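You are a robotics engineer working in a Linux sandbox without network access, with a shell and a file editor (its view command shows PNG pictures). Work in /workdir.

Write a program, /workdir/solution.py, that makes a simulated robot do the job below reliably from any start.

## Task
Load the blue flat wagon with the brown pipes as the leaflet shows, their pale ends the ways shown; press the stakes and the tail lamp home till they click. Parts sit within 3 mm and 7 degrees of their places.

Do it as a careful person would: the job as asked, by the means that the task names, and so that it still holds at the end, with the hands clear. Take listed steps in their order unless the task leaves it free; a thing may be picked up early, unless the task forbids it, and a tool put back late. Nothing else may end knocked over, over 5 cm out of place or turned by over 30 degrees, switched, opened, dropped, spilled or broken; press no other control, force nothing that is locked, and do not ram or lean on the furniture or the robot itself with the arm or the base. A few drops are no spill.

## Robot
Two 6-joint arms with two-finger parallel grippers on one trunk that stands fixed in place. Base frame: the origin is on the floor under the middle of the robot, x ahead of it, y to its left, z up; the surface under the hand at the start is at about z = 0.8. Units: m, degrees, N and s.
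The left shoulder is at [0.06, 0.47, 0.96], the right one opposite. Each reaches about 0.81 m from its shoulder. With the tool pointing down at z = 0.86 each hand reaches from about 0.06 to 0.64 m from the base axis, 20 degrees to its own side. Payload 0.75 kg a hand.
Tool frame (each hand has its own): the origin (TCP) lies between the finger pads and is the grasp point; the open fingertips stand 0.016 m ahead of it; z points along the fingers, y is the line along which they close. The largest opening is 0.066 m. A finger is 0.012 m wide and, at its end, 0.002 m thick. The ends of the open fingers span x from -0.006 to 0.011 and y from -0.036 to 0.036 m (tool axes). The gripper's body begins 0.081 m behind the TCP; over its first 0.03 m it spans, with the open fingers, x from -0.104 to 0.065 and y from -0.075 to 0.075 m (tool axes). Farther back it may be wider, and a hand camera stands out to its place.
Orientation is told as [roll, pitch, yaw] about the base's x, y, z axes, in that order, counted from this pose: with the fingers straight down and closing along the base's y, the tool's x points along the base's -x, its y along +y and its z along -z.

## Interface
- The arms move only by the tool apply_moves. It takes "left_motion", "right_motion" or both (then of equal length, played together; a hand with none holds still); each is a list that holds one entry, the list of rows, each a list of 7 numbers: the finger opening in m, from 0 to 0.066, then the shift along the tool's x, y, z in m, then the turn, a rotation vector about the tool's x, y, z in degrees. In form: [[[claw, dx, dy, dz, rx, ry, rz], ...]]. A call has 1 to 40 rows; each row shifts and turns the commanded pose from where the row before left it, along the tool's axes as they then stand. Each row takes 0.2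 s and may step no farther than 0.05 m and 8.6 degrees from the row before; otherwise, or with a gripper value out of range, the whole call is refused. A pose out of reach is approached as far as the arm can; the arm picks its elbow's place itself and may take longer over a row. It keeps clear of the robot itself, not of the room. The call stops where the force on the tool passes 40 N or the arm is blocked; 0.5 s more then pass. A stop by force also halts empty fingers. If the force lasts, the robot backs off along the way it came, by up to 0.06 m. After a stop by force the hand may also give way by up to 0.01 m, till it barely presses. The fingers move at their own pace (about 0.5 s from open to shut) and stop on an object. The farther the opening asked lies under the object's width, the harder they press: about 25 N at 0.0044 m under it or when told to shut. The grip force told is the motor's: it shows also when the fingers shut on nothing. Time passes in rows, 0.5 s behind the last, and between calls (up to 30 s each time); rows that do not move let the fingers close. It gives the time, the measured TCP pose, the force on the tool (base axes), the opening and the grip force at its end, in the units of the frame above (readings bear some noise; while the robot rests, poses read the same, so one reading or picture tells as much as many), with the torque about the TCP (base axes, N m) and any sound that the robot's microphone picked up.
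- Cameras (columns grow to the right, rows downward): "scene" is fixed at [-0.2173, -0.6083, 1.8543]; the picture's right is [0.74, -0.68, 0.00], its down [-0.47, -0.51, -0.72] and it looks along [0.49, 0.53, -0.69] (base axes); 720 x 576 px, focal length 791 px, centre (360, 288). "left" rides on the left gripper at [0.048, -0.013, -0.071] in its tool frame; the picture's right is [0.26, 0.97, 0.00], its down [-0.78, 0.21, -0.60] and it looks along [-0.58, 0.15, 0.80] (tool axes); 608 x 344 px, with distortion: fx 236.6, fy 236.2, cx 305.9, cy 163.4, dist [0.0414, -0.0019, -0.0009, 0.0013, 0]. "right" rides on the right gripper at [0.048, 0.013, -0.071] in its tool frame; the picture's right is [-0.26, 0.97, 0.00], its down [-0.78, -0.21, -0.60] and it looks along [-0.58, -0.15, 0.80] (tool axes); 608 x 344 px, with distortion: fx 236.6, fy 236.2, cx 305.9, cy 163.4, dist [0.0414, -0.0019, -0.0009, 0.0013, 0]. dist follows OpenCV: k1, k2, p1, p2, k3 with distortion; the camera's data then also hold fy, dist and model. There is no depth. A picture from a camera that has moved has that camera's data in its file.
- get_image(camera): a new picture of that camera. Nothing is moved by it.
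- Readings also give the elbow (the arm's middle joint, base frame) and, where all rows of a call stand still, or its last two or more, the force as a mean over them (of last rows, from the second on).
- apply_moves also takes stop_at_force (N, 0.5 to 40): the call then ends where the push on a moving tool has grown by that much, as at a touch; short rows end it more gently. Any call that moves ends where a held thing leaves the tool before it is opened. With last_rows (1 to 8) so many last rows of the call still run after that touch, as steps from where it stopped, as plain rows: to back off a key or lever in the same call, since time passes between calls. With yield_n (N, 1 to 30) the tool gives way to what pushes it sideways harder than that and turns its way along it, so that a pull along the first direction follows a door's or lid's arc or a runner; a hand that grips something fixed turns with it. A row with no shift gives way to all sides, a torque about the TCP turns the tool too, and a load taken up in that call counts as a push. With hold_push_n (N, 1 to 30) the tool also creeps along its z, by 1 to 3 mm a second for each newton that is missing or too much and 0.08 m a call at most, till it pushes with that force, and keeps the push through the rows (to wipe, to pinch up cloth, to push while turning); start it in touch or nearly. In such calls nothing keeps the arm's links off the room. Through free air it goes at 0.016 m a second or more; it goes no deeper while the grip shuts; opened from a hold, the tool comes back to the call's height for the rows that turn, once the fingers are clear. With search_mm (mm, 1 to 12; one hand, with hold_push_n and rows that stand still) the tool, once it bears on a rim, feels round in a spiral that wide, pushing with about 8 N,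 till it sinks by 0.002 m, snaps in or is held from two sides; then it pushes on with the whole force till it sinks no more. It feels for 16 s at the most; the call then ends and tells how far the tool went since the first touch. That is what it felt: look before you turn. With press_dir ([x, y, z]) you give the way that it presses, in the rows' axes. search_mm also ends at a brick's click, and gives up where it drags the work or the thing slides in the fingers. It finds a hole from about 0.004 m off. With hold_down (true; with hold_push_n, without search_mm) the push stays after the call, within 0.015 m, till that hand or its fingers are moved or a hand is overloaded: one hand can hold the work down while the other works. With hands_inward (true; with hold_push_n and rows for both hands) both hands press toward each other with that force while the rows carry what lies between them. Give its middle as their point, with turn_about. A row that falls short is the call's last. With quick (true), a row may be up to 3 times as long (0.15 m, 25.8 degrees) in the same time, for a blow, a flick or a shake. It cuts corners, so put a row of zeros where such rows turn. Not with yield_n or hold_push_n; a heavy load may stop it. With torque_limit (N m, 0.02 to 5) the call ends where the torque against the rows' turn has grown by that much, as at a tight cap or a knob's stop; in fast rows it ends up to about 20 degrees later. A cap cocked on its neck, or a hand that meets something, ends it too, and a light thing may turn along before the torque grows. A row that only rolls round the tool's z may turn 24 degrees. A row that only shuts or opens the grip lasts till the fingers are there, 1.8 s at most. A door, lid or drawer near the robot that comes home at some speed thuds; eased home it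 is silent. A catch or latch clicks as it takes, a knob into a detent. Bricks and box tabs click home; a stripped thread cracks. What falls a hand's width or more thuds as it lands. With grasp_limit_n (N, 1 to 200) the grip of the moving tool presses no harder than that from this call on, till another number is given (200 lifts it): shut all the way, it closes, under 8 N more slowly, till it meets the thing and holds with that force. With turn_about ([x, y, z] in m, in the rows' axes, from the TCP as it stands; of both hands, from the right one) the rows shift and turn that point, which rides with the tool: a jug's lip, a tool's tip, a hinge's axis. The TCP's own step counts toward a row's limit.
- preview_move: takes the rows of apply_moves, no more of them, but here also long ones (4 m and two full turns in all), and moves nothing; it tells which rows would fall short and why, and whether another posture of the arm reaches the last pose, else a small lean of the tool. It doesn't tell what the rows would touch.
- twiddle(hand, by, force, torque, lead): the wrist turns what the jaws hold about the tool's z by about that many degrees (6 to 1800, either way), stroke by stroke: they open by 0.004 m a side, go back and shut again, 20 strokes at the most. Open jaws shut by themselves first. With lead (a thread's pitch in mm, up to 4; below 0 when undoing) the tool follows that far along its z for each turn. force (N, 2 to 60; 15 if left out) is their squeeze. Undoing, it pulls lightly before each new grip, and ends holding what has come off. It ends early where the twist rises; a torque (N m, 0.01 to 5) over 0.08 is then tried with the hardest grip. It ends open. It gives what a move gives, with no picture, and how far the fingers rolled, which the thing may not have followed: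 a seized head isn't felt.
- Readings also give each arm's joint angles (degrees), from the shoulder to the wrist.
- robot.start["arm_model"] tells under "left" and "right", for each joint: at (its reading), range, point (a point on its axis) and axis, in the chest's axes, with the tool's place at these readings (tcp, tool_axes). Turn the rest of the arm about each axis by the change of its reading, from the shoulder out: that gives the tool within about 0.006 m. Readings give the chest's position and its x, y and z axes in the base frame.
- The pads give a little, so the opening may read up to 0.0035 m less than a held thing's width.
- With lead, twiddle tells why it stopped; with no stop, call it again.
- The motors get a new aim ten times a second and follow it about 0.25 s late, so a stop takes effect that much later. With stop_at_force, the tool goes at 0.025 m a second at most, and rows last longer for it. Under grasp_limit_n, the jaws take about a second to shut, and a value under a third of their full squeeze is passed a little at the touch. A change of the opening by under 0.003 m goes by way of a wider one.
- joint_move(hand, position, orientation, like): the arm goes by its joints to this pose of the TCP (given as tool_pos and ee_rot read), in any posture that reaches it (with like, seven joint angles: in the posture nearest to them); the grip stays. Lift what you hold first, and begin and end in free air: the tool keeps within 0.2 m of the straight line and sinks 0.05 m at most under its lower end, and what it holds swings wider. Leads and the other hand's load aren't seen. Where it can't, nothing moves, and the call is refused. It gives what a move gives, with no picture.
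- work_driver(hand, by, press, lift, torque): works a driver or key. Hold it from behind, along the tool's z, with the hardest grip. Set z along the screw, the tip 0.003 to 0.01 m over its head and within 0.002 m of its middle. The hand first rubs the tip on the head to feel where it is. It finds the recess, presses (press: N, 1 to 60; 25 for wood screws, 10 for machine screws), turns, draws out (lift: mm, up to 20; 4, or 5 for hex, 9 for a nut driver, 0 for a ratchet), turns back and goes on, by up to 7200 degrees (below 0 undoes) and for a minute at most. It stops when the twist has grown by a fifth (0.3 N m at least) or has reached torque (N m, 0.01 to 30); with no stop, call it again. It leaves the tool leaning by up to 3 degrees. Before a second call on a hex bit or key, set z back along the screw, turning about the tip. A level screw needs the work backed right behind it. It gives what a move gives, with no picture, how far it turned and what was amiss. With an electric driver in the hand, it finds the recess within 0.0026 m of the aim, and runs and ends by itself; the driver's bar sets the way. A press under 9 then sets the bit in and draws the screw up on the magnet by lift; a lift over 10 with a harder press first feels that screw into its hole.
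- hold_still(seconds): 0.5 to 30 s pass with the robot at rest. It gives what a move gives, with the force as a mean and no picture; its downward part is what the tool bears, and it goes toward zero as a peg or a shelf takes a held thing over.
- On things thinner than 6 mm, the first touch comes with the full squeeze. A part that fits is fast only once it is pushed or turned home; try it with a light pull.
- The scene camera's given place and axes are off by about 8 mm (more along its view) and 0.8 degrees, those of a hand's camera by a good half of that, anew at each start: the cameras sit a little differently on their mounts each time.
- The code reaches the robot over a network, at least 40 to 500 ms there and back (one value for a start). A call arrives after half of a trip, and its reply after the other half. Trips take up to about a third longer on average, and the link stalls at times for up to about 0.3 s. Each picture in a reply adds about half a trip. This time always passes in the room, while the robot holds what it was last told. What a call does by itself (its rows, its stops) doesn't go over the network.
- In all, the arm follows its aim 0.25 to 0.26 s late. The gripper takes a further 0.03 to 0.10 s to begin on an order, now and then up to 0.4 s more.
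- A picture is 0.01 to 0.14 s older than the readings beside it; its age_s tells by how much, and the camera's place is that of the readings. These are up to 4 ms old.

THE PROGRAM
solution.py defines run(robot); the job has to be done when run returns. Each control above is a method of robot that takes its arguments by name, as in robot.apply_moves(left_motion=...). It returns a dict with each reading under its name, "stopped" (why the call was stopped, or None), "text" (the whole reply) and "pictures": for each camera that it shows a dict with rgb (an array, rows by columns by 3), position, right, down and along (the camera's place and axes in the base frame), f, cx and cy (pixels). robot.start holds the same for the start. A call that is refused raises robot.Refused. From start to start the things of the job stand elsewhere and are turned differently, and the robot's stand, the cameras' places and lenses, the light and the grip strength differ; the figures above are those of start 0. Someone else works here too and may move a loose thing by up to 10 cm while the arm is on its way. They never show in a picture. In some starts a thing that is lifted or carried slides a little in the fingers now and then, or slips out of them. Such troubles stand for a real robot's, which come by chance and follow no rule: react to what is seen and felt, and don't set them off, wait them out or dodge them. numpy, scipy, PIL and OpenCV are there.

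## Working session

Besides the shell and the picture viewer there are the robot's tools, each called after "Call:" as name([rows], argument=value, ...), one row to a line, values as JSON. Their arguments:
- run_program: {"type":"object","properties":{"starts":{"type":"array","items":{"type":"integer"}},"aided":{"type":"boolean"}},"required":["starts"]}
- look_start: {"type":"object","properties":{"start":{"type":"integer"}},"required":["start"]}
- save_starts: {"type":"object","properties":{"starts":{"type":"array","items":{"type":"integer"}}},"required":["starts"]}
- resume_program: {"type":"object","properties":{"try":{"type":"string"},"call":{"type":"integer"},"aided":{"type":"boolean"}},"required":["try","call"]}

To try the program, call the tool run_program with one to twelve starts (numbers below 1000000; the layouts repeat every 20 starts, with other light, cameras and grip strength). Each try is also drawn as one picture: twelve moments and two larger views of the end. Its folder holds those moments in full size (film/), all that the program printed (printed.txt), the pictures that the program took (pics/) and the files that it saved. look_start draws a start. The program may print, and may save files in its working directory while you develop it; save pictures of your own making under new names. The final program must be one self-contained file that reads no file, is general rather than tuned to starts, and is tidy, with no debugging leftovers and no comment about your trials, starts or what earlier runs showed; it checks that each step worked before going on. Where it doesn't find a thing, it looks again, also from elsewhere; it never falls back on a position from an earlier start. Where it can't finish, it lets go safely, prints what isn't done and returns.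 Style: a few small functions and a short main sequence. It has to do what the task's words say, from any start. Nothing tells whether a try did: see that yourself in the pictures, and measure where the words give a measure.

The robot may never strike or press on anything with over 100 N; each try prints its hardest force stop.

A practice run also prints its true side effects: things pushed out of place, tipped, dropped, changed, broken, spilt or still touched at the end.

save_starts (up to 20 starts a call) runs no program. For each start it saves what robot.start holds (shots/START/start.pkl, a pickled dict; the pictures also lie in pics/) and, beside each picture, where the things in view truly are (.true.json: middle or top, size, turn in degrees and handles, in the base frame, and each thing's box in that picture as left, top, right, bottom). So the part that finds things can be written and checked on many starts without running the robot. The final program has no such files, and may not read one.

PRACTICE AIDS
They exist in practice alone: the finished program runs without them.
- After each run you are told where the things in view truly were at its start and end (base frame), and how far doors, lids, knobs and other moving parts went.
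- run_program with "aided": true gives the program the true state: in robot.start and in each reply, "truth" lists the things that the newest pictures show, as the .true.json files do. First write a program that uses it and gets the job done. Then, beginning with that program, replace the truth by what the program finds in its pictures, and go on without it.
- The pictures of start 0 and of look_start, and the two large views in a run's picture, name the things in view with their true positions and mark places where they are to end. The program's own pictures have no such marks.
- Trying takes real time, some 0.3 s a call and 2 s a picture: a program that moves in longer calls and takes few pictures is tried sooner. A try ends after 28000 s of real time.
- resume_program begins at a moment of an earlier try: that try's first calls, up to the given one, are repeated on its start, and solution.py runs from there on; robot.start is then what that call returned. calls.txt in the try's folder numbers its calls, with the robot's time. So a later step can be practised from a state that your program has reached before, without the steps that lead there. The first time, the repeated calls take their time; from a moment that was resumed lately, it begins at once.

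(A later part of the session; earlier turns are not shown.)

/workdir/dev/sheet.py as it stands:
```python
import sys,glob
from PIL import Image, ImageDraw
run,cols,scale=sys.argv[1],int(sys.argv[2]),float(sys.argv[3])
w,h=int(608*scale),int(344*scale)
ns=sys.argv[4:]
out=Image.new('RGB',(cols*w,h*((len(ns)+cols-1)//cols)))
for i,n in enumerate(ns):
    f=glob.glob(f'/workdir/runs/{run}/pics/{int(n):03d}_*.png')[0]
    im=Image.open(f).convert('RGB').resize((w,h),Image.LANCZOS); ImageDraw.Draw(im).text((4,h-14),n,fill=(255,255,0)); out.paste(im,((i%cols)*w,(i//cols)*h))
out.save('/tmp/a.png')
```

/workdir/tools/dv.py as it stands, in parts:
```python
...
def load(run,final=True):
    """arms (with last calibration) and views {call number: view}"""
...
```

Call:
run_program(starts=[294,295,296,297,298,299,300,301,302,303,304,305])

```text
start 294: the program ran to its end; ended at 1083 s after 470 calls; force stops 0; side effects: none; picture: runs/051_start294/film.png
truly, at the start (base frame, m): brown pipe middle [0.28, -0.08, 0.83], turned -90.0 degrees; brown pipe middle [0.327, -0.08, 0.83], turned -90.0 degrees; wooden saddle middle [0.314, 0.178, 0.82], turned -90.0 degrees; wooden saddle middle [0.314, 0.13, 0.82], turned -90.0 degrees; brown pipe middle [0.374, -0.08, 0.83], turned -90.0 degrees; brown pipe middle [0.421, -0.08, 0.83], turned -90.0 degrees; wooden saddle middle [0.314, 0.082, 0.82], turned -90.0 degrees; wooden saddle middle [0.515, 0.053, 0.82], turned 28.0 degrees; brown pipe middle [0.468, -0.08, 0.83], turned -90.0 degrees; brown pipe middle [0.515, -0.08, 0.83], turned -90.0 degrees; yellow stake middle [0.3, 0.375, 0.854], turned -90.0 degrees; yellow stake middle [0.3, 0.329, 0.854], turned -90.0 degrees; yellow stake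 middle [0.3, 0.283, 0.854], turned -90.0 degrees; yellow stake middle [0.3, 0.237, 0.854], turned -90.0 degrees; red tail lamp middle [0.31, 0.514, 0.826], turned -107.0 degrees; blue flat wagon middle [0.442, 0.146, 0.855], turned -90.0 degrees
truly, at the end (base frame, m): brown pipe middle [0.461, 0.146, 0.881], turned -90.0 degrees; brown pipe middle [0.424, 0.145, 0.881], turned -90.0 degrees; wooden saddle middle [0.442, 0.104, 0.925], turned -90.0 degrees; wooden saddle middle [0.443, 0.187, 0.898], turned -90.0 degrees; brown pipe middle [0.461, 0.144, 0.908], turned 90.0 degrees; brown pipe middle [0.424, 0.146, 0.908], turned 90.0 degrees; wooden saddle middle [0.442, 0.187, 0.925], turned -90.0 degrees; wooden saddle middle [0.443, 0.104, 0.898], turned 90.0 degrees; brown pipe middle [0.461, 0.145, 0.935], turned -90.0 degrees; brown pipe middle [0.424, 0.146, 0.935], turned -90.0 degrees; yellow stake middle [0.405, 0.104, 0.906], turned -126.0 degrees; yellow stake middle [0.481, 0.104, 0.906], turned -97.0 degrees; yellow stake middle [0.405, 0.188, 0.906], turned -90.0 degrees; yellow stake middle [0.481, 0.188, 0.906], turned -76.0 degrees; red tail lamp middle [0.443, 0.047, 0.879], turned 114.0 degrees; leaflet middle [0.443, 0.496, 0.947], turned -90.0 degrees
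truly, parts that move: signal arm turns from 0 (shut) to 45 (open) degrees: -0 at the start, -0 to -0 on the way, -0 at the end; blue flat wagon second wheelset turns from 0 (shut) to 360 (open) degrees: 0 at the start, 0 to 3.1 on the way, 3.1 at the end; signal lever turns from 0 (shut) to 45 (open) degrees: -0 at the start, -0 to -0 on the way, -0 at the end
Setback: the fingers did not get the lamp.
The wagon is loaded.

start 295: the program ran to its end; ended at 1177 s after 538 calls; force stops 0; side effects: none; picture: runs/051_start295/film.png
truly, at the start (base frame, m): brown pipe middle [0.38, -0.08, 0.83], turned -90.0 degrees; brown pipe middle [0.427, -0.08, 0.83], turned -90.0 degrees; wooden saddle middle [0.414, 0.178, 0.82], turned -90.0 degrees; wooden saddle middle [0.414, 0.13, 0.82], turned -90.0 degrees; brown pipe middle [0.474, -0.08, 0.83], turned -90.0 degrees; brown pipe middle [0.521, -0.08, 0.83], turned -90.0 degrees; wooden saddle middle [0.414, 0.082, 0.82], turned -90.0 degrees; wooden saddle middle [0.445, 0.02, 0.82], turned 94.0 degrees; brown pipe middle [0.568, -0.08, 0.83], turned -90.0 degrees; brown pipe middle [0.615, -0.08, 0.83], turned -90.0 degrees; yellow stake middle [0.4, 0.375, 0.854], turned -90.0 degrees; yellow stake middle [0.4, 0.329, 0.854], turned -90.0 degrees; yellow stake middle [0.4, 0.283, 0.854], turned -90.0 degrees; yellow stake middle [0.4, 0.237, 0.854], turned -90.0 degrees; red tail lamp middle [0.393, 0.47, 0.826], turned -32.0 degrees; leaflet middle [0.543, 0.496, 0.947], turned -90.0 degrees
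truly, at the end (base frame, m): brown pipe middle [0.561, 0.144, 0.881], turned -90.0 degrees; brown pipe middle [0.524, 0.145, 0.881], turned -90.0 degrees; wooden saddle middle [0.542, 0.186, 0.898], turned -90.0 degrees; wooden saddle middle [0.543, 0.102, 0.898], turned -90.0 degrees; brown pipe middle [0.561, 0.143, 0.908], turned 90.0 degrees; brown pipe middle [0.524, 0.143, 0.908], turned 90.0 degrees; wooden saddle middle [0.543, 0.186, 0.925], turned -90.0 degrees; wooden saddle middle [0.543, 0.102, 0.925], turned 90.0 degrees; brown pipe middle [0.562, 0.145, 0.935], turned -90.0 degrees; brown pipe middle [0.525, 0.144, 0.935], turned -90.0 degrees; yellow stake middle [0.505, 0.102, 0.906], turned -114.0 degrees; yellow stake middle [0.504, 0.186, 0.906], turned -89.0 degrees; yellow stake middle [0.581, 0.102, 0.906], turned -114.0 degrees; red tail lamp middle [0.542, 0.045, 0.878], turned -103.0 degrees; leaflet middle [0.543, 0.496, 0.947], turned -90.0 degrees; pipe loading board middle [0.497, 0.27, 0.831], turned -90.0 degrees
truly, parts that move: blue flat wagon second wheelset turns from 0 (shut) to 360 (open) degrees: 0 at the start, -4.3 to 2.6 on the way, -0.3 at the end; signal arm turns from 0 (shut) to 45 (open) degrees: -0 at the start, -0 to -0 on the way, -0 at the end; blue flat wagon first wheelset turns from 0 (shut) to 360 (open) degrees: 2 at the start, -0.6 to 2 on the way, 1.3 at the end; signal lever turns from 0 (shut) to 45 (open) degrees: -0 at the start, -0 to -0 on the way, -0 at the end
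Setback: the fingers did not get the pipe.
The wagon is loaded.

start 296: the program ran to its end; ended at 1261 s after 510 calls; force stops 0; side effects: none; picture: runs/051_start296/film.png
truly, at the start (base frame, m): brown pipe middle [0.28, -0.13, 0.83], turned -90.0 degrees; brown pipe middle [0.327, -0.13, 0.83], turned -90.0 degrees; wooden saddle middle [0.354, 0.154, 0.82], turned 44.0 degrees; wooden saddle middle [0.281, 0.069, 0.82], turned 80.0 degrees; brown pipe middle [0.374, -0.13, 0.83], turned -90.0 degrees; brown pipe middle [0.421, -0.13, 0.83], turned -90.0 degrees; wooden saddle middle [0.304, 0.022, 0.82], turned -97.0 degrees; brown pipe middle [0.468, -0.13, 0.83], turned -90.0 degrees; brown pipe middle [0.515, -0.13, 0.83], turned -90.0 degrees; yellow stake middle [0.3, 0.325, 0.854], turned -90.0 degrees; yellow stake middle [0.3, 0.279, 0.854], turned -90.0 degrees; yellow stake middle [0.3, 0.233, 0.854], turned -90.0 degrees; yellow stake middle [0.3, 0.187, 0.854], turned -90.0 degrees; red tail lamp middle [0.282, 0.43, 0.826], turned 48.0 degrees; signal arm middle [0.561, -0.158, 1.0], turned to -0.0 degrees (shut 0.0, open 45.0); blue flat wagon middle [0.442, 0.096, 0.855], turned -90.0 degrees
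truly, at the end (base frame, m): brown pipe middle [0.461, 0.094, 0.881], turned -90.0 degrees; brown pipe middle [0.424, 0.096, 0.882], turned -90.0 degrees; wooden saddle middle [0.443, 0.137, 0.925], turned 90.0 degrees; brown pipe middle [0.425, 0.095, 0.908], turned 90.0 degrees; wooden saddle middle [0.443, 0.138, 0.898], turned -90.0 degrees; brown pipe middle [0.425, 0.097, 0.935], turned -90.0 degrees; brown pipe middle [0.462, 0.097, 0.935], turned -90.0 degrees; yellow stake middle [0.405, 0.138, 0.906], turned -90.0 degrees; red tail lamp middle [0.443, -0.004, 0.879], turned 24.0 degrees; leaflet middle [0.443, 0.446, 0.947], turned -90.0 degrees; pipe loading board middle [0.397, 0.22, 0.831], turned -90.0 degrees; blue flat wagon first wheelset middle [0.443, 0.161, 0.837], turned to -3.7 degrees (shut 0.0, open 360.0); signal arm middle [0.561, -0.158, 1.0], turned to -0.0 degrees (shut 0.0, open 45.0); blue flat wagon middle [0.443, 0.097, 0.855], turned -90.0 degrees
truly, parts that move: signal arm turns from 0 (shut) to 45 (open) degrees: -0 at the start, -0 to -0 on the way, -0 at the end; green locomotive second wheelset turns from 0 (shut) to 360 (open) degrees: -0 at the start, -0 to -0 on the way, -0 at the end; blue flat wagon second wheelset turns from 0 (shut) to 360 (open) degrees: 1.6 at the start, -2.9 to 1.6 on the way, -2.9 at the end; signal lever turns from 0 (shut) to 45 (open) degrees: -0 at the start, -0 to -0 on the way, -0 at the end; blue flat wagon first wheelset turns from 0 (shut) to 360 (open) degrees: -3.7 at the start, -3.7 to -3.7 on the way, -3.7 at the end
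Setback: the saddle could only be drawn aside.
The wagon is loaded.

start 297: the program ran to its end; ended at 1178 s after 526 calls; force stops 0; side effects: none; picture: runs/051_start297/film.png
truly, at the start (base frame, m): brown pipe middle [0.33, -0.08, 0.83], turned -90.0 degrees; brown pipe middle [0.377, -0.08, 0.83], turned -90.0 degrees; wooden saddle middle [0.406, 0.213, 0.82], turned -15.0 degrees; wooden saddle middle [0.364, 0.13, 0.82], turned -90.0 degrees; brown pipe middle [0.424, -0.08, 0.83], turned -90.0 degrees; brown pipe middle [0.471, -0.08, 0.83], turned -90.0 degrees; wooden saddle middle [0.334, 0.084, 0.82], turned 73.0 degrees; wooden saddle middle [0.364, 0.034, 0.82], turned -90.0 degrees; brown pipe middle [0.518, -0.08, 0.83], turned -90.0 degrees; brown pipe middle [0.565, -0.08, 0.83], turned -90.0 degrees; yellow stake middle [0.35, 0.375, 0.854], turned -90.0 degrees; yellow stake middle [0.35, 0.329, 0.854], turned -90.0 degrees; yellow stake middle [0.35, 0.283, 0.854], turned -90.0 degrees; yellow stake middle [0.35, 0.237, 0.854], turned -90.0 degrees; red tail lamp middle [0.352, 0.406, 0.826], turned 98.0 degrees; blue flat wagon middle [0.492, 0.146, 0.855], turned -90.0 degrees
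truly, at the end (base frame, m): brown pipe middle [0.511, 0.146, 0.881], turned -90.0 degrees; brown pipe middle [0.474, 0.145, 0.881], turned -90.0 degrees; wooden saddle middle [0.493, 0.104, 0.925], turned -90.0 degrees; wooden saddle middle [0.493, 0.187, 0.925], turned 90.0 degrees; brown pipe middle [0.512, 0.145, 0.908], turned 90.0 degrees; brown pipe middle [0.475, 0.145, 0.908], turned 90.0 degrees; wooden saddle middle [0.493, 0.103, 0.898], turned -90.0 degrees; wooden saddle middle [0.493, 0.188, 0.898], turned -90.0 degrees; brown pipe middle [0.512, 0.146, 0.935], turned -90.0 degrees; brown pipe middle [0.475, 0.146, 0.935], turned -90.0 degrees; yellow stake middle [0.455, 0.103, 0.906], turned -114.0 degrees; yellow stake middle [0.531, 0.187, 0.906], turned -114.0 degrees; yellow stake middle [0.455, 0.187, 0.906], turned -102.0 degrees; yellow stake middle [0.531, 0.103, 0.906], turned -97.0 degrees; red tail lamp middle [0.493, 0.046, 0.879], turned 74.0 degrees; leaflet middle [0.493, 0.496, 0.947], turned -90.0 degrees
truly, parts that move: blue flat wagon second wheelset turns from 0 (shut) to 360 (open) degrees: 0 at the start, -2.2 to 2.9 on the way, -1.5 at the end; signal lever turns from 0 (shut) to 45 (open) degrees: -0 at the start, -0 to -0 on the way, -0 at the end; blue flat wagon first wheelset turns from 0 (shut) to 360 (open) degrees: -0 at the start, -0.5 to 2.4 on the way, -0.5 at the end
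Setback: the fingers did not get the saddle.
Setback: the fingers did not get the saddle.
The wagon is loaded.

start 298: the program ran to its end; ended at 1146 s after 463 calls; force stops 0; side effects: none; picture: runs/051_start298/film.png
truly, at the start (base frame, m): brown pipe middle [0.33, -0.13, 0.83], turned -90.0 degrees; brown pipe middle [0.377, -0.13, 0.83], turned -90.0 degrees; wooden saddle middle [0.391, 0.162, 0.82], turned 5.0 degrees; wooden saddle middle [0.364, 0.08, 0.82], turned -90.0 degrees; brown pipe middle [0.424, -0.13, 0.83], turned -90.0 degrees; brown pipe middle [0.471, -0.13, 0.83], turned -90.0 degrees; wooden saddle middle [0.364, 0.032, 0.82], turned -90.0 degrees; wooden saddle middle [0.364, -0.016, 0.82], turned -90.0 degrees; brown pipe middle [0.518, -0.13, 0.83], turned -90.0 degrees; brown pipe middle [0.565, -0.13, 0.83], turned -90.0 degrees; yellow stake middle [0.35, 0.325, 0.854], turned -90.0 degrees; yellow stake middle [0.35, 0.279, 0.854], turned -90.0 degrees; yellow stake middle [0.35, 0.233, 0.854], turned -90.0 degrees; yellow stake middle [0.35, 0.187, 0.854], turned -90.0 degrees; red tail lamp middle [0.367, 0.475, 0.826], turned -134.0 degrees; blue flat wagon middle [0.492, 0.096, 0.855], turned -90.0 degrees
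truly, at the end (base frame, m): brown pipe middle [0.51, 0.094, 0.881], turned -90.0 degrees; brown pipe middle [0.473, 0.095, 0.881], turned -90.0 degrees; wooden saddle middle [0.493, 0.137, 0.925], turned 90.0 degrees; wooden saddle middle [0.492, 0.053, 0.898], turned -90.0 degrees; brown pipe middle [0.51, 0.095, 0.908], turned 90.0 degrees; brown pipe middle [0.473, 0.097, 0.908], turned 90.0 degrees; wooden saddle middle [0.493, 0.053, 0.925], turned -90.0 degrees; wooden saddle middle [0.492, 0.138, 0.898], turned -90.0 degrees; brown pipe middle [0.474, 0.096, 0.935], turned -90.0 degrees; brown pipe middle [0.511, 0.095, 0.935], turned -90.0 degrees; yellow stake middle [0.454, 0.053, 0.906], turned -101.0 degrees; yellow stake middle [0.53, 0.053, 0.906], turned -100.0 degrees; yellow stake middle [0.454, 0.137, 0.906], turned -90.0 degrees; red tail lamp middle [0.492, -0.004, 0.879], turned 129.0 degrees; leaflet middle [0.493, 0.446, 0.947], turned -90.0 degrees; pipe loading board middle [0.447, 0.22, 0.831], turned -90.0 degrees
truly, parts that move: blue flat wagon second wheelset turns from 0 (shut) to 360 (open) degrees: 0 at the start, -1.5 to 3.2 on the way, -1.5 at the end; signal arm turns from 0 (shut) to 45 (open) degrees: -0 at the start, -0 to -0 on the way, -0 at the end; signal lever turns from 0 (shut) to 45 (open) degrees: -0 at the start, -0 to -0 on the way, -0 at the end
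Setback: the left arm was stopped (stopped in row 14 (left hand): the held thing left the tool; the commanded pose is now the measured one).
The wagon is loaded.

start 299: the program ran to its end; ended at 1333 s after 539 calls; force stops 0; side effects: none; picture: runs/051_start299/film.png
truly, at the start (base frame, m): brown pipe middle [0.28, -0.08, 0.83], turned -90.0 degrees; brown pipe middle [0.327, -0.08, 0.83], turned -90.0 degrees; wooden saddle middle [0.314, 0.178, 0.82], turned -90.0 degrees; wooden saddle middle [0.314, 0.13, 0.82], turned -90.0 degrees; brown pipe middle [0.374, -0.107, 0.83], turned -90.0 degrees; brown pipe middle [0.421, -0.08, 0.83], turned -90.0 degrees; wooden saddle middle [0.514, 0.076, 0.82], turned 9.0 degrees; wooden saddle middle [0.29, 0.083, 0.82], turned -80.0 degrees; brown pipe middle [0.468, -0.08, 0.83], turned -90.0 degrees; brown pipe middle [0.515, -0.08, 0.83], turned -90.0 degrees; yellow stake middle [0.3, 0.375, 0.854], turned -90.0 degrees; yellow stake middle [0.3, 0.329, 0.854], turned -90.0 degrees; yellow stake middle [0.3, 0.283, 0.854], turned -90.0 degrees; yellow stake middle [0.3, 0.237, 0.854], turned -90.0 degrees; red tail lamp middle [0.324, 0.465, 0.826], turned -145.0 degrees; blue flat wagon middle [0.442, 0.146, 0.855], turned -90.0 degrees
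truly, at the end (base frame, m): brown pipe middle [0.461, 0.144, 0.881], turned -90.0 degrees; brown pipe middle [0.423, 0.145, 0.882], turned -90.0 degrees; wooden saddle middle [0.442, 0.104, 0.925], turned -90.0 degrees; wooden saddle middle [0.441, 0.188, 0.925], turned -90.0 degrees; brown pipe middle [0.46, 0.145, 0.908], turned 90.0 degrees; brown pipe middle [0.423, 0.145, 0.908], turned 90.0 degrees; wooden saddle middle [0.442, 0.188, 0.898], turned -90.0 degrees; wooden saddle middle [0.442, 0.104, 0.898], turned -90.0 degrees; brown pipe middle [0.46, 0.146, 0.935], turned -90.0 degrees; brown pipe middle [0.423, 0.146, 0.935], turned -90.0 degrees; yellow stake middle [0.404, 0.103, 0.906], turned -114.0 degrees; yellow stake middle [0.48, 0.104, 0.906], turned -114.0 degrees; yellow stake middle [0.404, 0.187, 0.906], turned -78.0 degrees; red tail lamp middle [0.443, 0.046, 0.879], turned 32.0 degrees; leaflet middle [0.443, 0.496, 0.947], turned -90.0 degrees; pipe loading board middle [0.397, 0.27, 0.831], turned -90.0 degrees
truly, parts that move: blue flat wagon first wheelset turns from 0 (shut) to 360 (open) degrees: 0 at the start, -2.2 to 0 on the way, -2.2 at the end; blue flat wagon second wheelset turns from 0 (shut) to 360 (open) degrees: 0 at the start, -2.3 to 2.2 on the way, -0.7 at the end; signal arm turns from 0 (shut) to 45 (open) degrees: -0 at the start, -0 to -0 on the way, -0 at the end; signal lever turns from 0 (shut) to 45 (open) degrees: -0 at the start, -0 to -0 on the way, -0 at the end
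Setback: the fingers did not get the saddle.
Setback: the fingers did not get the lamp.
The wagon is loaded.

start 300: the program ran to its end; ended at 1777 s after 637 calls; force stops 0; side effects: none; picture: runs/051_start300/film.png
truly, at the start (base frame, m): brown pipe middle [0.33, -0.13, 0.83], turned -90.0 degrees; brown pipe middle [0.377, -0.13, 0.83], turned -90.0 degrees; wooden saddle middle [0.568, 0.113, 0.82], turned 28.0 degrees; wooden saddle middle [0.349, 0.04, 0.82], turned -85.0 degrees; brown pipe middle [0.424, -0.13, 0.83], turned -90.0 degrees; brown pipe middle [0.471, -0.13, 0.83], turned -90.0 degrees; wooden saddle middle [0.544, 0.012, 0.82], turned 2.0 degrees; wooden saddle middle [0.396, -0.017, 0.82], turned 89.0 degrees; brown pipe middle [0.518, -0.13, 0.83], turned -90.0 degrees; brown pipe middle [0.565, -0.13, 0.83], turned -90.0 degrees; yellow stake middle [0.35, 0.325, 0.854], turned -90.0 degrees; yellow stake middle [0.35, 0.279, 0.854], turned -90.0 degrees; yellow stake middle [0.35, 0.233, 0.854], turned -90.0 degrees; yellow stake middle [0.35, 0.187, 0.854], turned -90.0 degrees; red tail lamp middle [0.361, 0.438, 0.826], turned 168.0 degrees; blue flat wagon middle [0.492, 0.096, 0.855], turned -90.0 degrees
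truly, at the end (base frame, m): brown pipe middle [0.51, 0.095, 0.908], turned 90.0 degrees; brown pipe middle [0.473, 0.095, 0.908], turned 90.0 degrees; wooden saddle middle [0.492, 0.053, 0.925], turned -90.0 degrees; wooden saddle middle [0.492, 0.137, 0.898], turned -90.0 degrees; brown pipe middle [0.51, 0.095, 0.935], turned -90.0 degrees; brown pipe middle [0.473, 0.095, 0.935], turned -90.0 degrees; wooden saddle middle [0.491, 0.137, 0.925], turned 90.0 degrees; wooden saddle middle [0.491, 0.053, 0.898], turned 90.0 degrees; brown pipe middle [0.51, 0.095, 0.881], turned -90.0 degrees; brown pipe middle [0.473, 0.095, 0.881], turned -90.0 degrees; yellow stake middle [0.453, 0.053, 0.906], turned -114.0 degrees; yellow stake middle [0.53, 0.137, 0.906], turned -114.0 degrees; yellow stake middle [0.454, 0.137, 0.906], turned -90.0 degrees; yellow stake middle [0.529, 0.053, 0.906], turned -102.0 degrees; red tail lamp middle [0.491, -0.004, 0.879], turned 161.0 degrees; leaflet middle [0.493, 0.446, 0.947], turned -90.0 degrees
truly, parts that move: signal arm turns from 0 (shut) to 45 (open) degrees: -0 at the start, -0 to -0 on the way, -0 at the end; green locomotive second wheelset turns from 0 (shut) to 360 (open) degrees: -0 at the start, -0 to -0 on the way, -0 at the end; signal lever turns from 0 (shut) to 45 (open) degrees: -0 at the start, -0 to -0 on the way, -0 at the end; blue flat wagon second wheelset turns from 0 (shut) to 360 (open) degrees: 2.3 at the start, -2.3 to 2.3 on the way, 1.1 at the end; blue flat wagon first wheelset turns from 0 (shut) to 360 (open) degrees: -2.7 at the start, -2.7 to -0.6 on the way, -0.6 at the end
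Setback: the saddle could only be drawn aside.
Setback: the saddle could only be drawn aside.
Setback: the right arm was stopped (stopped in row 26 (right hand): the held thing left the tool; the commanded pose is now the measured one).
Setback: the pipe does not sit right in the fingers.
Setback: the fingers did not get the lamp.
The wagon is loaded.

start 301: the program ran to its end; ended at 1260 s after 462 calls; force stops 0; side effects: none; picture: runs/051_start301/film.png
truly, at the start (base frame, m): brown pipe middle [0.33, -0.13, 0.83], turned -90.0 degrees; brown pipe middle [0.377, -0.13, 0.83], turned -90.0 degrees; wooden saddle middle [0.403, 0.135, 0.82], turned -76.0 degrees; wooden saddle middle [0.331, 0.097, 0.82], turned 176.0 degrees; brown pipe middle [0.424, -0.13, 0.83], turned -90.0 degrees; brown pipe middle [0.471, -0.13, 0.83], turned -90.0 degrees; wooden saddle middle [0.364, 0.032, 0.82], turned -90.0 degrees; wooden saddle middle [0.578, 0.051, 0.82], turned 154.0 degrees; brown pipe middle [0.518, -0.13, 0.83], turned -90.0 degrees; brown pipe middle [0.565, -0.13, 0.83], turned -90.0 degrees; yellow stake middle [0.35, 0.325, 0.854], turned -90.0 degrees; yellow stake middle [0.35, 0.279, 0.854], turned -90.0 degrees; yellow stake middle [0.35, 0.233, 0.854], turned -90.0 degrees; yellow stake middle [0.35, 0.187, 0.854], turned -90.0 degrees; red tail lamp middle [0.332, 0.457, 0.826], turned 41.0 degrees; blue flat wagon middle [0.492, 0.096, 0.855], turned -90.0 degrees
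truly, at the end (base frame, m): brown pipe middle [0.511, 0.095, 0.881], turned -90.0 degrees; brown pipe middle [0.474, 0.095, 0.881], turned -90.0 degrees; wooden saddle middle [0.493, 0.138, 0.925], turned -90.0 degrees; wooden saddle middle [0.493, 0.137, 0.898], turned -90.0 degrees; brown pipe middle [0.511, 0.094, 0.908], turned 90.0 degrees; brown pipe middle [0.474, 0.096, 0.908], turned 90.0 degrees; wooden saddle middle [0.493, 0.053, 0.898], turned -90.0 degrees; wooden saddle middle [0.493, 0.054, 0.925], turned -90.0 degrees; brown pipe middle [0.474, 0.096, 0.935], turned -90.0 degrees; brown pipe middle [0.511, 0.096, 0.935], turned -90.0 degrees; yellow stake middle [0.455, 0.054, 0.906], turned -114.0 degrees; yellow stake middle [0.455, 0.138, 0.906], turned -90.0 degrees; yellow stake middle [0.531, 0.053, 0.906], turned -114.0 degrees; red tail lamp middle [0.493, -0.004, 0.879], turned -21.0 degrees; leaflet middle [0.493, 0.446, 0.947], turned -90.0 degrees; pipe loading board middle [0.447, 0.22, 0.831], turned -90.0 degrees
truly, parts that move: signal arm turns from 0 (shut) to 45 (open) degrees: -0 at the start, -0 to -0 on the way, -0 at the end; signal lever turns from 0 (shut) to 45 (open) degrees: -0 at the start, -0 to -0 on the way, -0 at the end; blue flat wagon second wheelset turns from 0 (shut) to 360 (open) degrees: -2.2 at the start, -3 to 0.8 on the way, -2.8 at the end
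The wagon is loaded.

start 302: the program ran to its end; ended at 1113 s after 476 calls; force stops 0; side effects: none; picture: runs/051_start302/film.png
truly, at the start (base frame, m): brown pipe middle [0.38, -0.08, 0.83], turned -90.0 degrees; brown pipe middle [0.427, -0.08, 0.83], turned -90.0 degrees; wooden saddle middle [0.429, 0.189, 0.82], turned -122.0 degrees; wooden saddle middle [0.414, 0.13, 0.82], turned -90.0 degrees; brown pipe middle [0.474, -0.08, 0.83], turned -90.0 degrees; brown pipe middle [0.521, -0.08, 0.83], turned -90.0 degrees; wooden saddle middle [0.426, 0.071, 0.82], turned 76.0 degrees; wooden saddle middle [0.414, 0.034, 0.82], turned -90.0 degrees; brown pipe middle [0.568, -0.08, 0.83], turned -90.0 degrees; brown pipe middle [0.615, -0.08, 0.83], turned -90.0 degrees; yellow stake middle [0.4, 0.375, 0.854], turned -90.0 degrees; yellow stake middle [0.4, 0.329, 0.854], turned -90.0 degrees; yellow stake middle [0.4, 0.283, 0.854], turned -90.0 degrees; yellow stake middle [0.4, 0.237, 0.854], turned -90.0 degrees; red tail lamp middle [0.391, 0.45, 0.826], turned 25.0 degrees; blue flat wagon middle [0.542, 0.146, 0.855], turned -90.0 degrees
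truly, at the end (base frame, m): brown pipe middle [0.56, 0.145, 0.881], turned -90.0 degrees; brown pipe middle [0.523, 0.145, 0.881], turned -90.0 degrees; wooden saddle middle [0.542, 0.187, 0.898], turned -90.0 degrees; wooden saddle middle [0.542, 0.187, 0.925], turned -90.0 degrees; brown pipe middle [0.56, 0.145, 0.908], turned 90.0 degrees; brown pipe middle [0.523, 0.146, 0.908], turned 90.0 degrees; wooden saddle middle [0.542, 0.103, 0.925], turned 90.0 degrees; wooden saddle middle [0.542, 0.103, 0.898], turned -90.0 degrees; brown pipe middle [0.561, 0.144, 0.935], turned -90.0 degrees; brown pipe middle [0.524, 0.145, 0.935], turned -90.0 degrees; yellow stake middle [0.504, 0.103, 0.906], turned -113.0 degrees; yellow stake middle [0.58, 0.187, 0.906], turned -66.0 degrees; yellow stake middle [0.504, 0.187, 0.906], turned -102.0 degrees; yellow stake middle [0.58, 0.103, 0.906], turned -114.0 degrees; red tail lamp middle [0.542, 0.046, 0.879], turned -23.0 degrees; leaflet middle [0.543, 0.496, 0.947], turned -90.0 degrees
truly, parts that move: blue flat wagon second wheelset turns from 0 (shut) to 360 (open) degrees: 0 at the start, -1.8 to 3.2 on the way, -0.6 at the end; signal arm turns from 0 (shut) to 45 (open) degrees: -0 at the start, -0 to -0 on the way, -0 at the end; blue flat wagon first wheelset turns from 0 (shut) to 360 (open) degrees: -0.5 at the start, -0.5 to 0.8 on the way, 0.7 at the end; signal lever turns from 0 (shut) to 45 (open) degrees: -0 at the start, -0 to -0 on the way, -0 at the end
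The wagon is loaded.

start 303: the program ran to its end; ended at 1098 s after 425 calls; force stops 0; side effects: none; picture: runs/051_start303/film.png
truly, at the start (base frame, m): brown pipe middle [0.28, -0.13, 0.83], turned -90.0 degrees; brown pipe middle [0.327, -0.13, 0.83], turned -90.0 degrees; wooden saddle middle [0.346, 0.174, 0.82], turned 163.0 degrees; wooden saddle middle [0.314, 0.08, 0.82], turned -90.0 degrees; brown pipe middle [0.374, -0.13, 0.83], turned -90.0 degrees; brown pipe middle [0.421, -0.13, 0.83], turned -90.0 degrees; wooden saddle middle [0.314, 0.032, 0.82], turned -90.0 degrees; wooden saddle middle [0.314, -0.016, 0.82], turned -90.0 degrees; brown pipe middle [0.468, -0.13, 0.83], turned -90.0 degrees; brown pipe middle [0.515, -0.13, 0.83], turned -90.0 degrees; yellow stake middle [0.3, 0.325, 0.854], turned -90.0 degrees; yellow stake middle [0.3, 0.279, 0.854], turned -90.0 degrees; yellow stake middle [0.3, 0.233, 0.854], turned -90.0 degrees; yellow stake middle [0.3, 0.187, 0.854], turned -90.0 degrees; red tail lamp middle [0.314, 0.362, 0.826], turned -169.0 degrees; blue flat wagon first wheelset middle [0.442, 0.161, 0.837], turned to -0.0 degrees (shut 0.0, open 360.0)
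truly, at the end (base frame, m): brown pipe middle [0.461, 0.096, 0.882], turned -90.0 degrees; brown pipe middle [0.424, 0.095, 0.881], turned -90.0 degrees; wooden saddle middle [0.442, 0.137, 0.925], turned -90.0 degrees; wooden saddle middle [0.442, 0.137, 0.898], turned -90.0 degrees; brown pipe middle [0.461, 0.095, 0.908], turned 90.0 degrees; brown pipe middle [0.424, 0.094, 0.908], turned 90.0 degrees; wooden saddle middle [0.442, 0.054, 0.925], turned -90.0 degrees; wooden saddle middle [0.442, 0.053, 0.898], turned -90.0 degrees; brown pipe middle [0.423, 0.095, 0.935], turned -90.0 degrees; brown pipe middle [0.46, 0.096, 0.935], turned -90.0 degrees; yellow stake middle [0.405, 0.053, 0.906], turned -102.0 degrees; yellow stake middle [0.405, 0.137, 0.906], turned -102.0 degrees; yellow stake middle [0.481, 0.053, 0.906], turned -113.0 degrees; red tail lamp middle [0.442, -0.004, 0.879], turned 178.0 degrees; leaflet middle [0.443, 0.446, 0.947], turned -90.0 degrees; pipe loading board middle [0.397, 0.22, 0.831], turned -90.0 degrees
truly, parts that move: blue flat wagon first wheelset turns from 0 (shut) to 360 (open) degrees: -0 at the start, -0 to 2.1 on the way, 1.7 at the end; signal arm turns from 0 (shut) to 45 (open) degrees: -0 at the start, -0 to -0 on the way, -0 at the end; blue flat wagon second wheelset turns from 0 (shut) to 360 (open) degrees: 0 at the start, -1.6 to 2.7 on the way, -1.5 at the end; signal lever turns from 0 (shut) to 45 (open) degrees: -0 at the start, -0 to -0 on the way, -0 at the end
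Setback: the fingers did not get the saddle.
The wagon is loaded.

start 304: the program ran to its end; ended at 1126 s after 453 calls; force stops 0; side effects: none; picture: runs/051_start304/film.png
truly, at the start (base frame, m): brown pipe middle [0.33, -0.13, 0.83], turned -90.0 degrees; brown pipe middle [0.377, -0.13, 0.83], turned -90.0 degrees; wooden saddle middle [0.364, 0.128, 0.82], turned -90.0 degrees; wooden saddle middle [0.364, 0.08, 0.82], turned -90.0 degrees; brown pipe middle [0.424, -0.13, 0.83], turned -90.0 degrees; brown pipe middle [0.471, -0.13, 0.83], turned -90.0 degrees; wooden saddle middle [0.404, 0.036, 0.82], turned 93.0 degrees; wooden saddle middle [0.364, -0.016, 0.82], turned -90.0 degrees; brown pipe middle [0.518, -0.13, 0.83], turned -90.0 degrees; brown pipe middle [0.565, -0.13, 0.83], turned -90.0 degrees; yellow stake middle [0.35, 0.325, 0.854], turned -90.0 degrees; yellow stake middle [0.35, 0.279, 0.854], turned -90.0 degrees; yellow stake middle [0.35, 0.233, 0.854], turned -90.0 degrees; yellow stake middle [0.35, 0.187, 0.854], turned -90.0 degrees; red tail lamp middle [0.358, 0.455, 0.826], turned -8.0 degrees; blue flat wagon middle [0.492, 0.096, 0.855], turned -90.0 degrees
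truly, at the end (base frame, m): brown pipe middle [0.51, 0.095, 0.881], turned -90.0 degrees; brown pipe middle [0.473, 0.096, 0.881], turned -90.0 degrees; wooden saddle middle [0.492, 0.137, 0.925], turned -90.0 degrees; wooden saddle middle [0.492, 0.137, 0.898], turned -90.0 degrees; brown pipe middle [0.51, 0.095, 0.908], turned 90.0 degrees; brown pipe middle [0.473, 0.095, 0.908], turned 90.0 degrees; wooden saddle middle [0.492, 0.053, 0.925], turned 90.0 degrees; wooden saddle middle [0.492, 0.053, 0.898], turned -90.0 degrees; brown pipe middle [0.473, 0.094, 0.935], turned -90.0 degrees; brown pipe middle [0.51, 0.094, 0.935], turned -90.0 degrees; yellow stake middle [0.454, 0.053, 0.906], turned -108.0 degrees; yellow stake middle [0.454, 0.137, 0.906], turned -79.0 degrees; yellow stake middle [0.53, 0.053, 0.906], turned -114.0 degrees; red tail lamp middle [0.492, -0.004, 0.879], turned -23.0 degrees; leaflet middle [0.493, 0.446, 0.947], turned -90.0 degrees; pipe loading board middle [0.447, 0.22, 0.831], turned -90.0 degrees
truly, parts that move: blue flat wagon second wheelset turns from 0 (shut) to 360 (open) degrees: 0 at the start, -2 to 0.9 on the way, -2 at the end; signal arm turns from 0 (shut) to 45 (open) degrees: -0 at the start, -0 to -0 on the way, -0 at the end; signal lever turns from 0 (shut) to 45 (open) degrees: -0 at the start, -0 to -0 on the way, -0 at the end
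The wagon is loaded.

start 305: the program ran to its end; ended at 1282 s after 559 calls; force stops 0; side effects: none; picture: runs/051_start305/film.png
truly, at the start (base frame, m): brown pipe middle [0.28, -0.13, 0.83], turned -90.0 degrees; brown pipe middle [0.327, -0.13, 0.83], turned -90.0 degrees; wooden saddle middle [0.307, 0.46, 0.82], turned -10.0 degrees; wooden saddle middle [0.314, 0.08, 0.82], turned -90.0 degrees; brown pipe middle [0.374, -0.13, 0.83], turned -90.0 degrees; brown pipe middle [0.421, -0.13, 0.83], turned -90.0 degrees; wooden saddle middle [0.314, 0.032, 0.82], turned -90.0 degrees; wooden saddle middle [0.314, -0.016, 0.82], turned -90.0 degrees; brown pipe middle [0.468, -0.13, 0.83], turned -90.0 degrees; brown pipe middle [0.515, -0.13, 0.83], turned -90.0 degrees; yellow stake middle [0.3, 0.325, 0.854], turned -90.0 degrees; yellow stake middle [0.3, 0.279, 0.854], turned -90.0 degrees; yellow stake middle [0.3, 0.233, 0.854], turned -90.0 degrees; yellow stake middle [0.3, 0.187, 0.854], turned -90.0 degrees; red tail lamp middle [0.36, 0.204, 0.826], turned 172.0 degrees; blue flat wagon middle [0.442, 0.096, 0.855], turned -90.0 degrees
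truly, at the end (base frame, m): brown pipe middle [0.462, 0.095, 0.881], turned -90.0 degrees; brown pipe middle [0.424, 0.095, 0.881], turned -90.0 degrees; wooden saddle middle [0.443, 0.138, 0.925], turned 90.0 degrees; wooden saddle middle [0.443, 0.053, 0.898], turned -90.0 degrees; brown pipe middle [0.461, 0.094, 0.908], turned 90.0 degrees; brown pipe middle [0.424, 0.096, 0.908], turned 90.0 degrees; wooden saddle middle [0.443, 0.053, 0.925], turned -90.0 degrees; wooden saddle middle [0.443, 0.137, 0.898], turned -90.0 degrees; brown pipe middle [0.425, 0.095, 0.935], turned -90.0 degrees; brown pipe middle [0.462, 0.096, 0.935], turned -90.0 degrees; yellow stake middle [0.405, 0.053, 0.906], turned -102.0 degrees; yellow stake middle [0.481, 0.053, 0.906], turned -101.0 degrees; yellow stake middle [0.481, 0.137, 0.906], turned -101.0 degrees; yellow stake middle [0.405, 0.137, 0.906], turned -77.0 degrees; red tail lamp middle [0.443, -0.004, 0.879], turned 172.0 degrees; leaflet middle [0.443, 0.446, 0.947], turned -90.0 degrees
truly, parts that move: signal arm turns from 0 (shut) to 45 (open) degrees: -0 at the start, -0 to -0 on the way, -0 at the end; blue flat wagon second wheelset turns from 0 (shut) to 360 (open) degrees: 2.4 at the start, -2.2 to 2.7 on the way, -2.1 at the end; signal lever turns from 0 (shut) to 45 (open) degrees: -0 at the start, -0 to -0 on the way, -0 at the end
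Setback: the fingers did not get the saddle.
Setback: the lamp does not go in.
The wagon is loaded.
```

```bash
cd /workdir; for s in $(seq 294 305); do d=runs/051_start$s; echo "$s snaps: $(grep -ciE 'click|snap' $d/calls.txt) thuds: $(grep -ci thud $d/calls.txt) last pics: $(ls $d/pics | grep png | tail -4 | tr '\n' ' ')"; done; head -c 700 runs/051_start296/calls.txt; grep -iE 'click|snap' runs/051_start296/calls.txt | cut -c1-200 | head
```

```text
294 snaps: 0 thuds: 0 last pics: 504_right.png 506_right.png 515_left.png 517_left.png 
295 snaps: 0 thuds: 0 last pics: 572_right.png 579_right.png 587_left.png 589_left.png 
296 snaps: 0 thuds: 0 last pics: 547_right.png 549_right.png 557_right.png 559_right.png 
297 snaps: 0 thuds: 0 last pics: 564_right.png 566_right.png 575_left.png 577_left.png 
298 snaps: 0 thuds: 0 last pics: 500_right.png 502_right.png 510_left.png 512_left.png 
299 snaps: 0 thuds: 0 last pics: 569_left.png 572_left.png 587_left.png 589_left.png 
300 snaps: 0 thuds: 0 last pics: 675_right.png 682_right.png 691_left.png 693_left.png 
301 snaps: 0 thuds: 0 last pics: 498_right.png 500_right.png 509_left.png 511_left.png 
302 snaps: 0 thuds: 0 last pics: 511_right.png 514_right.png 525_left.png 527_left.png 
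303 snaps: 0 thuds: 0 last pics: 464_right.png 466_right.png 473_right.png 475_right.png 
304 snaps: 0 thuds: 0 last pics: 488_right.png 491_right.png 500_left.png 502_left.png 
305 snaps: 0 thuds: 0 last pics: 594_left.png 597_left.png 610_left.png 612_left.png 
1 0.8 s joint_move
2 1.7 s joint_move
3 5.3 s apply_moves
4 5.5 s get_image
5 7.4 s apply_moves
6 7.5 s get_image
7 14.4 s apply_moves
8 14.5 s get_image
9 20.4 s apply_moves
10 20.6 s get_image
11 31.9 s apply_moves
12 32.7 s apply_moves
13 32.9 s get_image
14 38.9 s apply_moves
15 39.1 s get_image
16 42.2 s apply_moves
17 42.4 s get_image
18 45.2 s apply_moves
19 45.4 s get_image
20 54.3 s apply_moves
21 55.2 s apply_moves
22 55.3 s get_image
23 58.0 s apply_moves
24 58.1 s get_image
25 63.0 s apply_moves
26 63.2 s get_image
27 65.8 s apply_moves
28 66.0 s get_image
29 69.1 s apply_moves
30 69.2 s get_image
31 72.5 s apply_moves
32 72.7 s get_image
33 81.2 s apply_moves
34 81.4 s get_image
```

View /workdir/runs/051_start296/film.png

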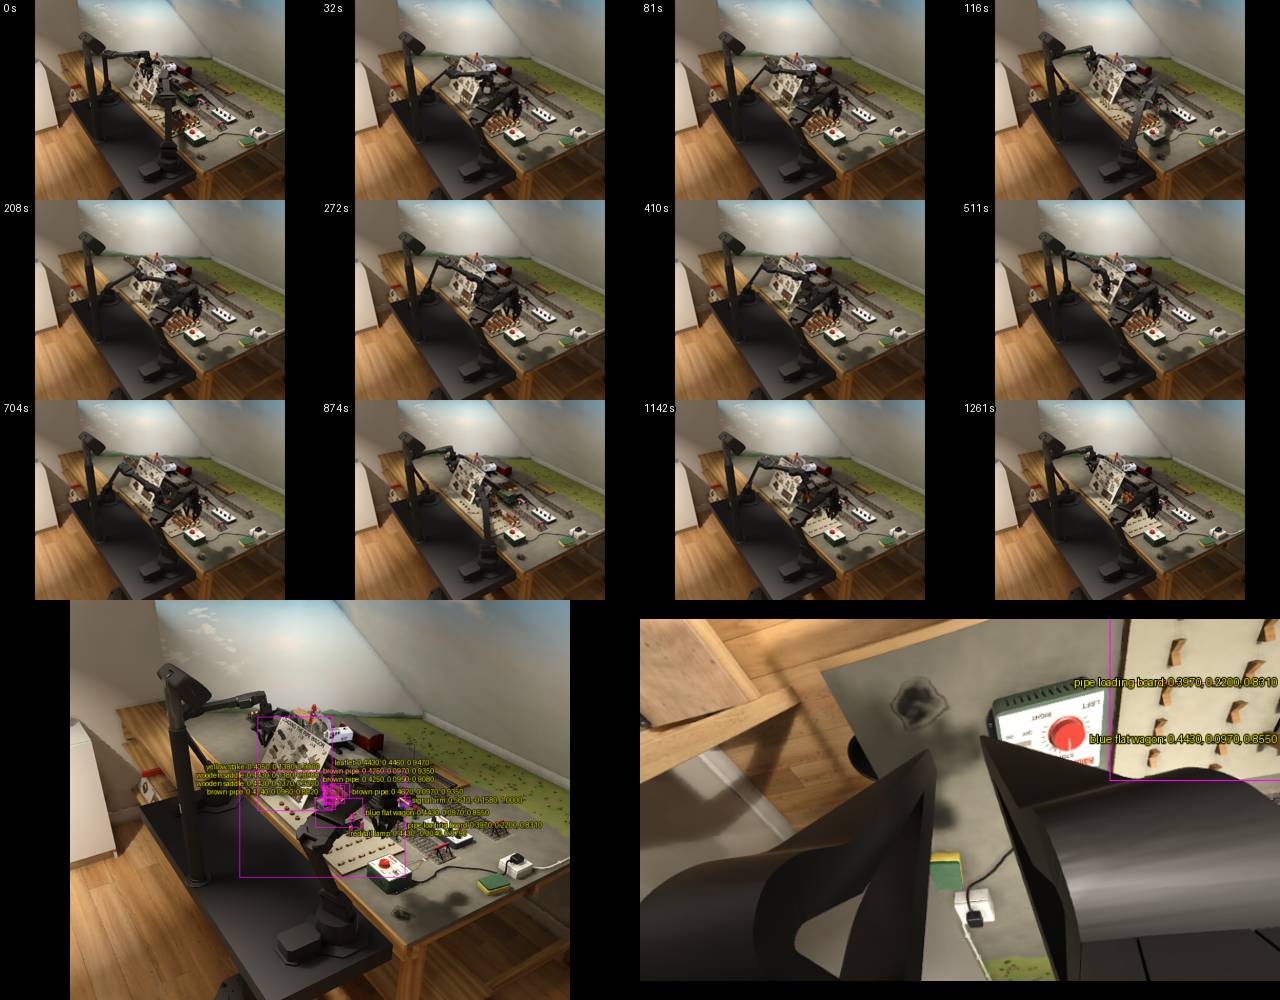

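```bash
cd /workdir && python dev/sheet.py 051_start296 2 1.0 547 549 557 559 2>&1 | tail -2; cp /tmp/a.png /tmp/b296.png; python - <<'E'
import cv2,glob,numpy as np
ims=[]
for s in (295,298,299,301,303,304):
    f=sorted(glob.glob(f'/workdir/runs/051_start{s}/pics/*.png'))[-1]
    im=cv2.imread(f); cv2.putText(im,str(s),(5,335),0,0.8,(0,255,255),2); ims.append(im)
cv2.imwrite('/tmp/c.png',np.vstack([np.hstack(ims[i:i+2]) for i in (0,2,4)]))
E
```

```text
(no output)
```

View /tmp/b296.png

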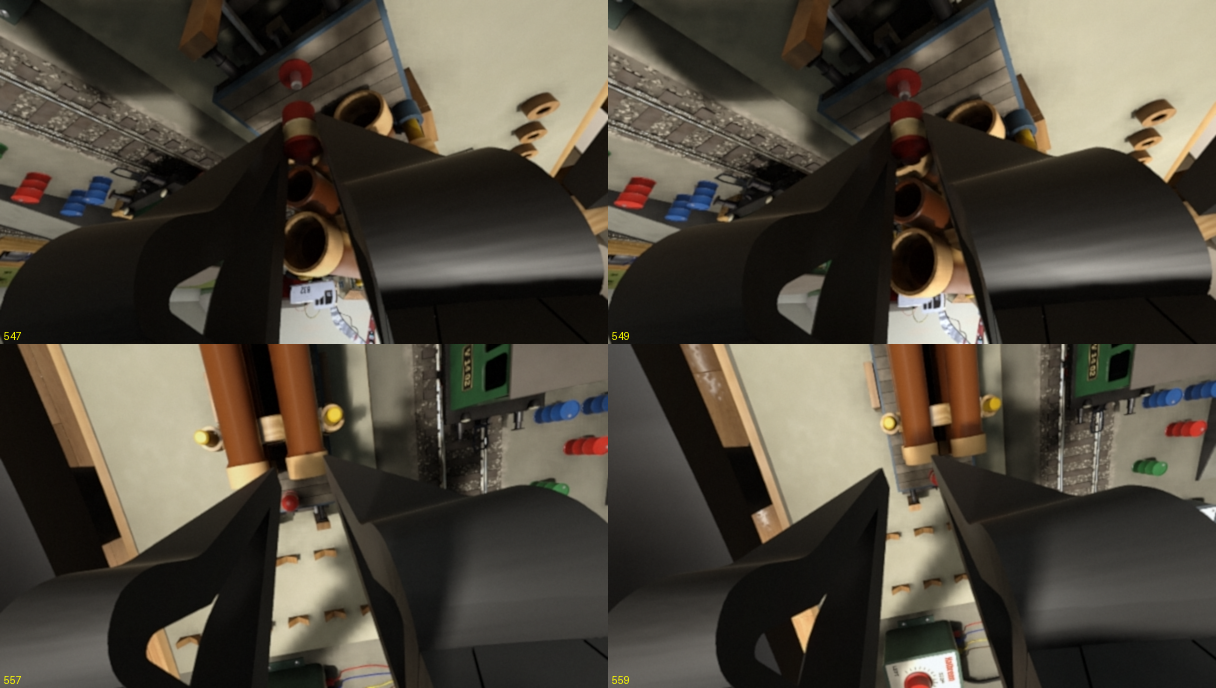

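View /tmp/c.png

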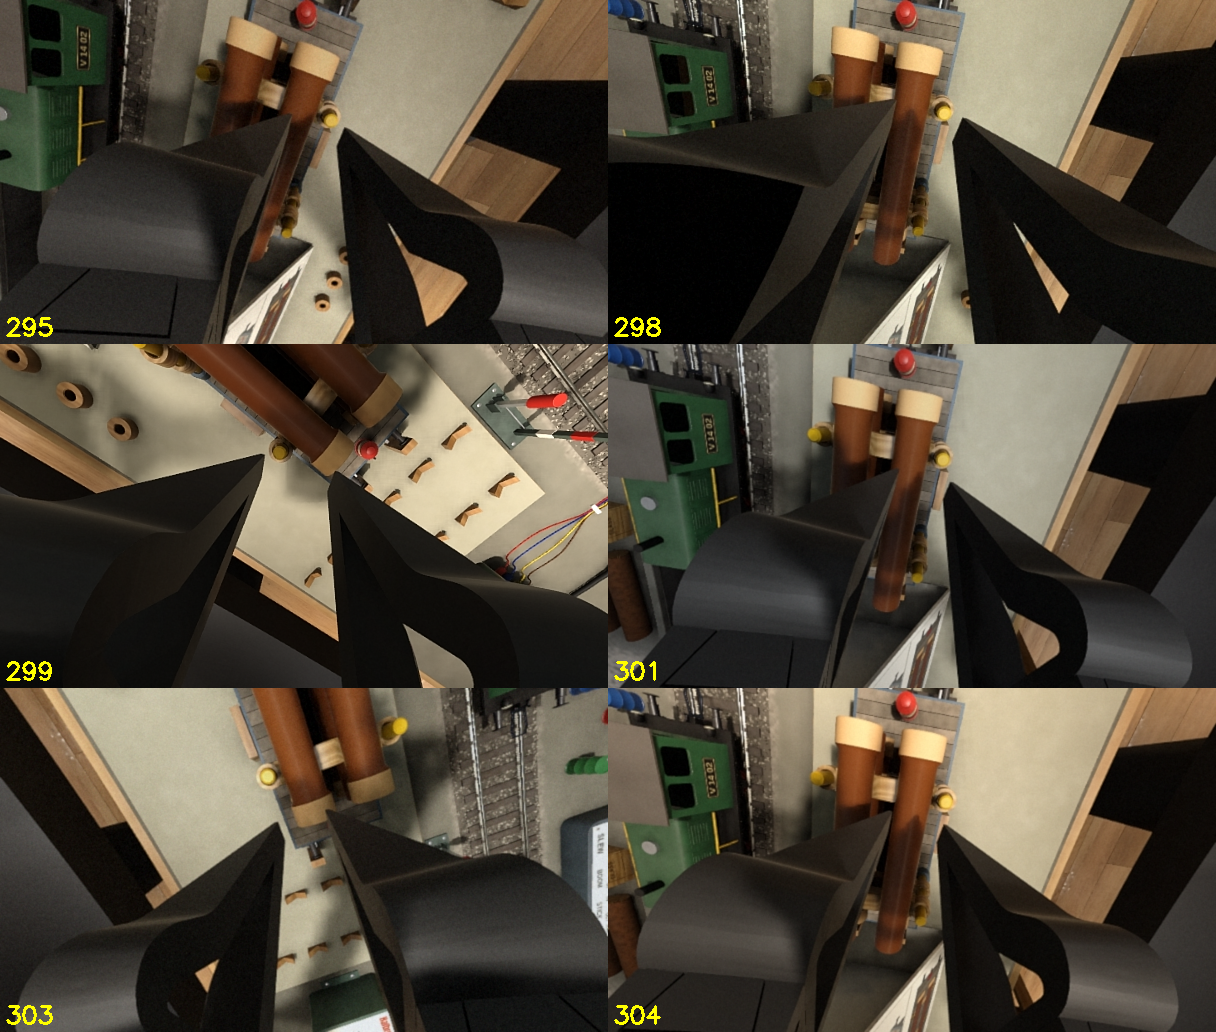

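```bash
cd /workdir && cmp solution.py runs/051_start305/solution.py && echo same; grep -nE "open\(|pickle|imwrite|truth|DBG|start [0-9]|trial|import " solution.py; python - <<'E'
import cv2,glob,json,numpy as np
W={295:(.542,.146),296:(.442,.096),298:(.492,.096),299:(.442,.146),301:(.492,.096),303:(.442,.096),304:(.492,.096)}
rows=[]
for s,(x,y) in W.items():
    fs=sorted(f for f in glob.glob(f'runs/051_start{s}/pics/*.png') if 'scene' not in f)
    fs=fs[int(len(fs)*.62):]; c=[]
    for f in fs:
        d=json.load(open(f[:-4]+'.json')); p=np.array([x+.038,y+.042,.93])-d['position']
        z=p@d['along']; u=d['cx']+d['f']*(p@d['right'])/z; v=d['cy']+d['f']*(p@d['down'])/z
        if z>0 and 110<u<498 and 20<v<110: c.append((f,int(u),int(v)))
    tiles=[]
    for f,u,v in ([c[0],c[len(c)//2],c[-1]] if c else []):
        im=cv2.imread(f); t=cv2.resize(im[0:170,u-110:u+110],None,fx=.9,fy=.9); cv2.putText(t,f'{s}/{f.split("/")[-1][:3]}',(3,148),0,.45,(0,255,255),1); tiles.append(t)
    rows.append(np.vstack(tiles) if tiles else np.zeros((459,198,3),np.uint8))
cv2.imwrite('/tmp/c.png',np.hstack(rows))
E
```

```text
same
7:import contextlib
8:import copy
9:import itertools
10:from dataclasses import dataclass
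12:import cv2
13:import numpy as np
14:from scipy.ndimage import gaussian_filter1d
15:from scipy.spatial.transform import Rotation
```

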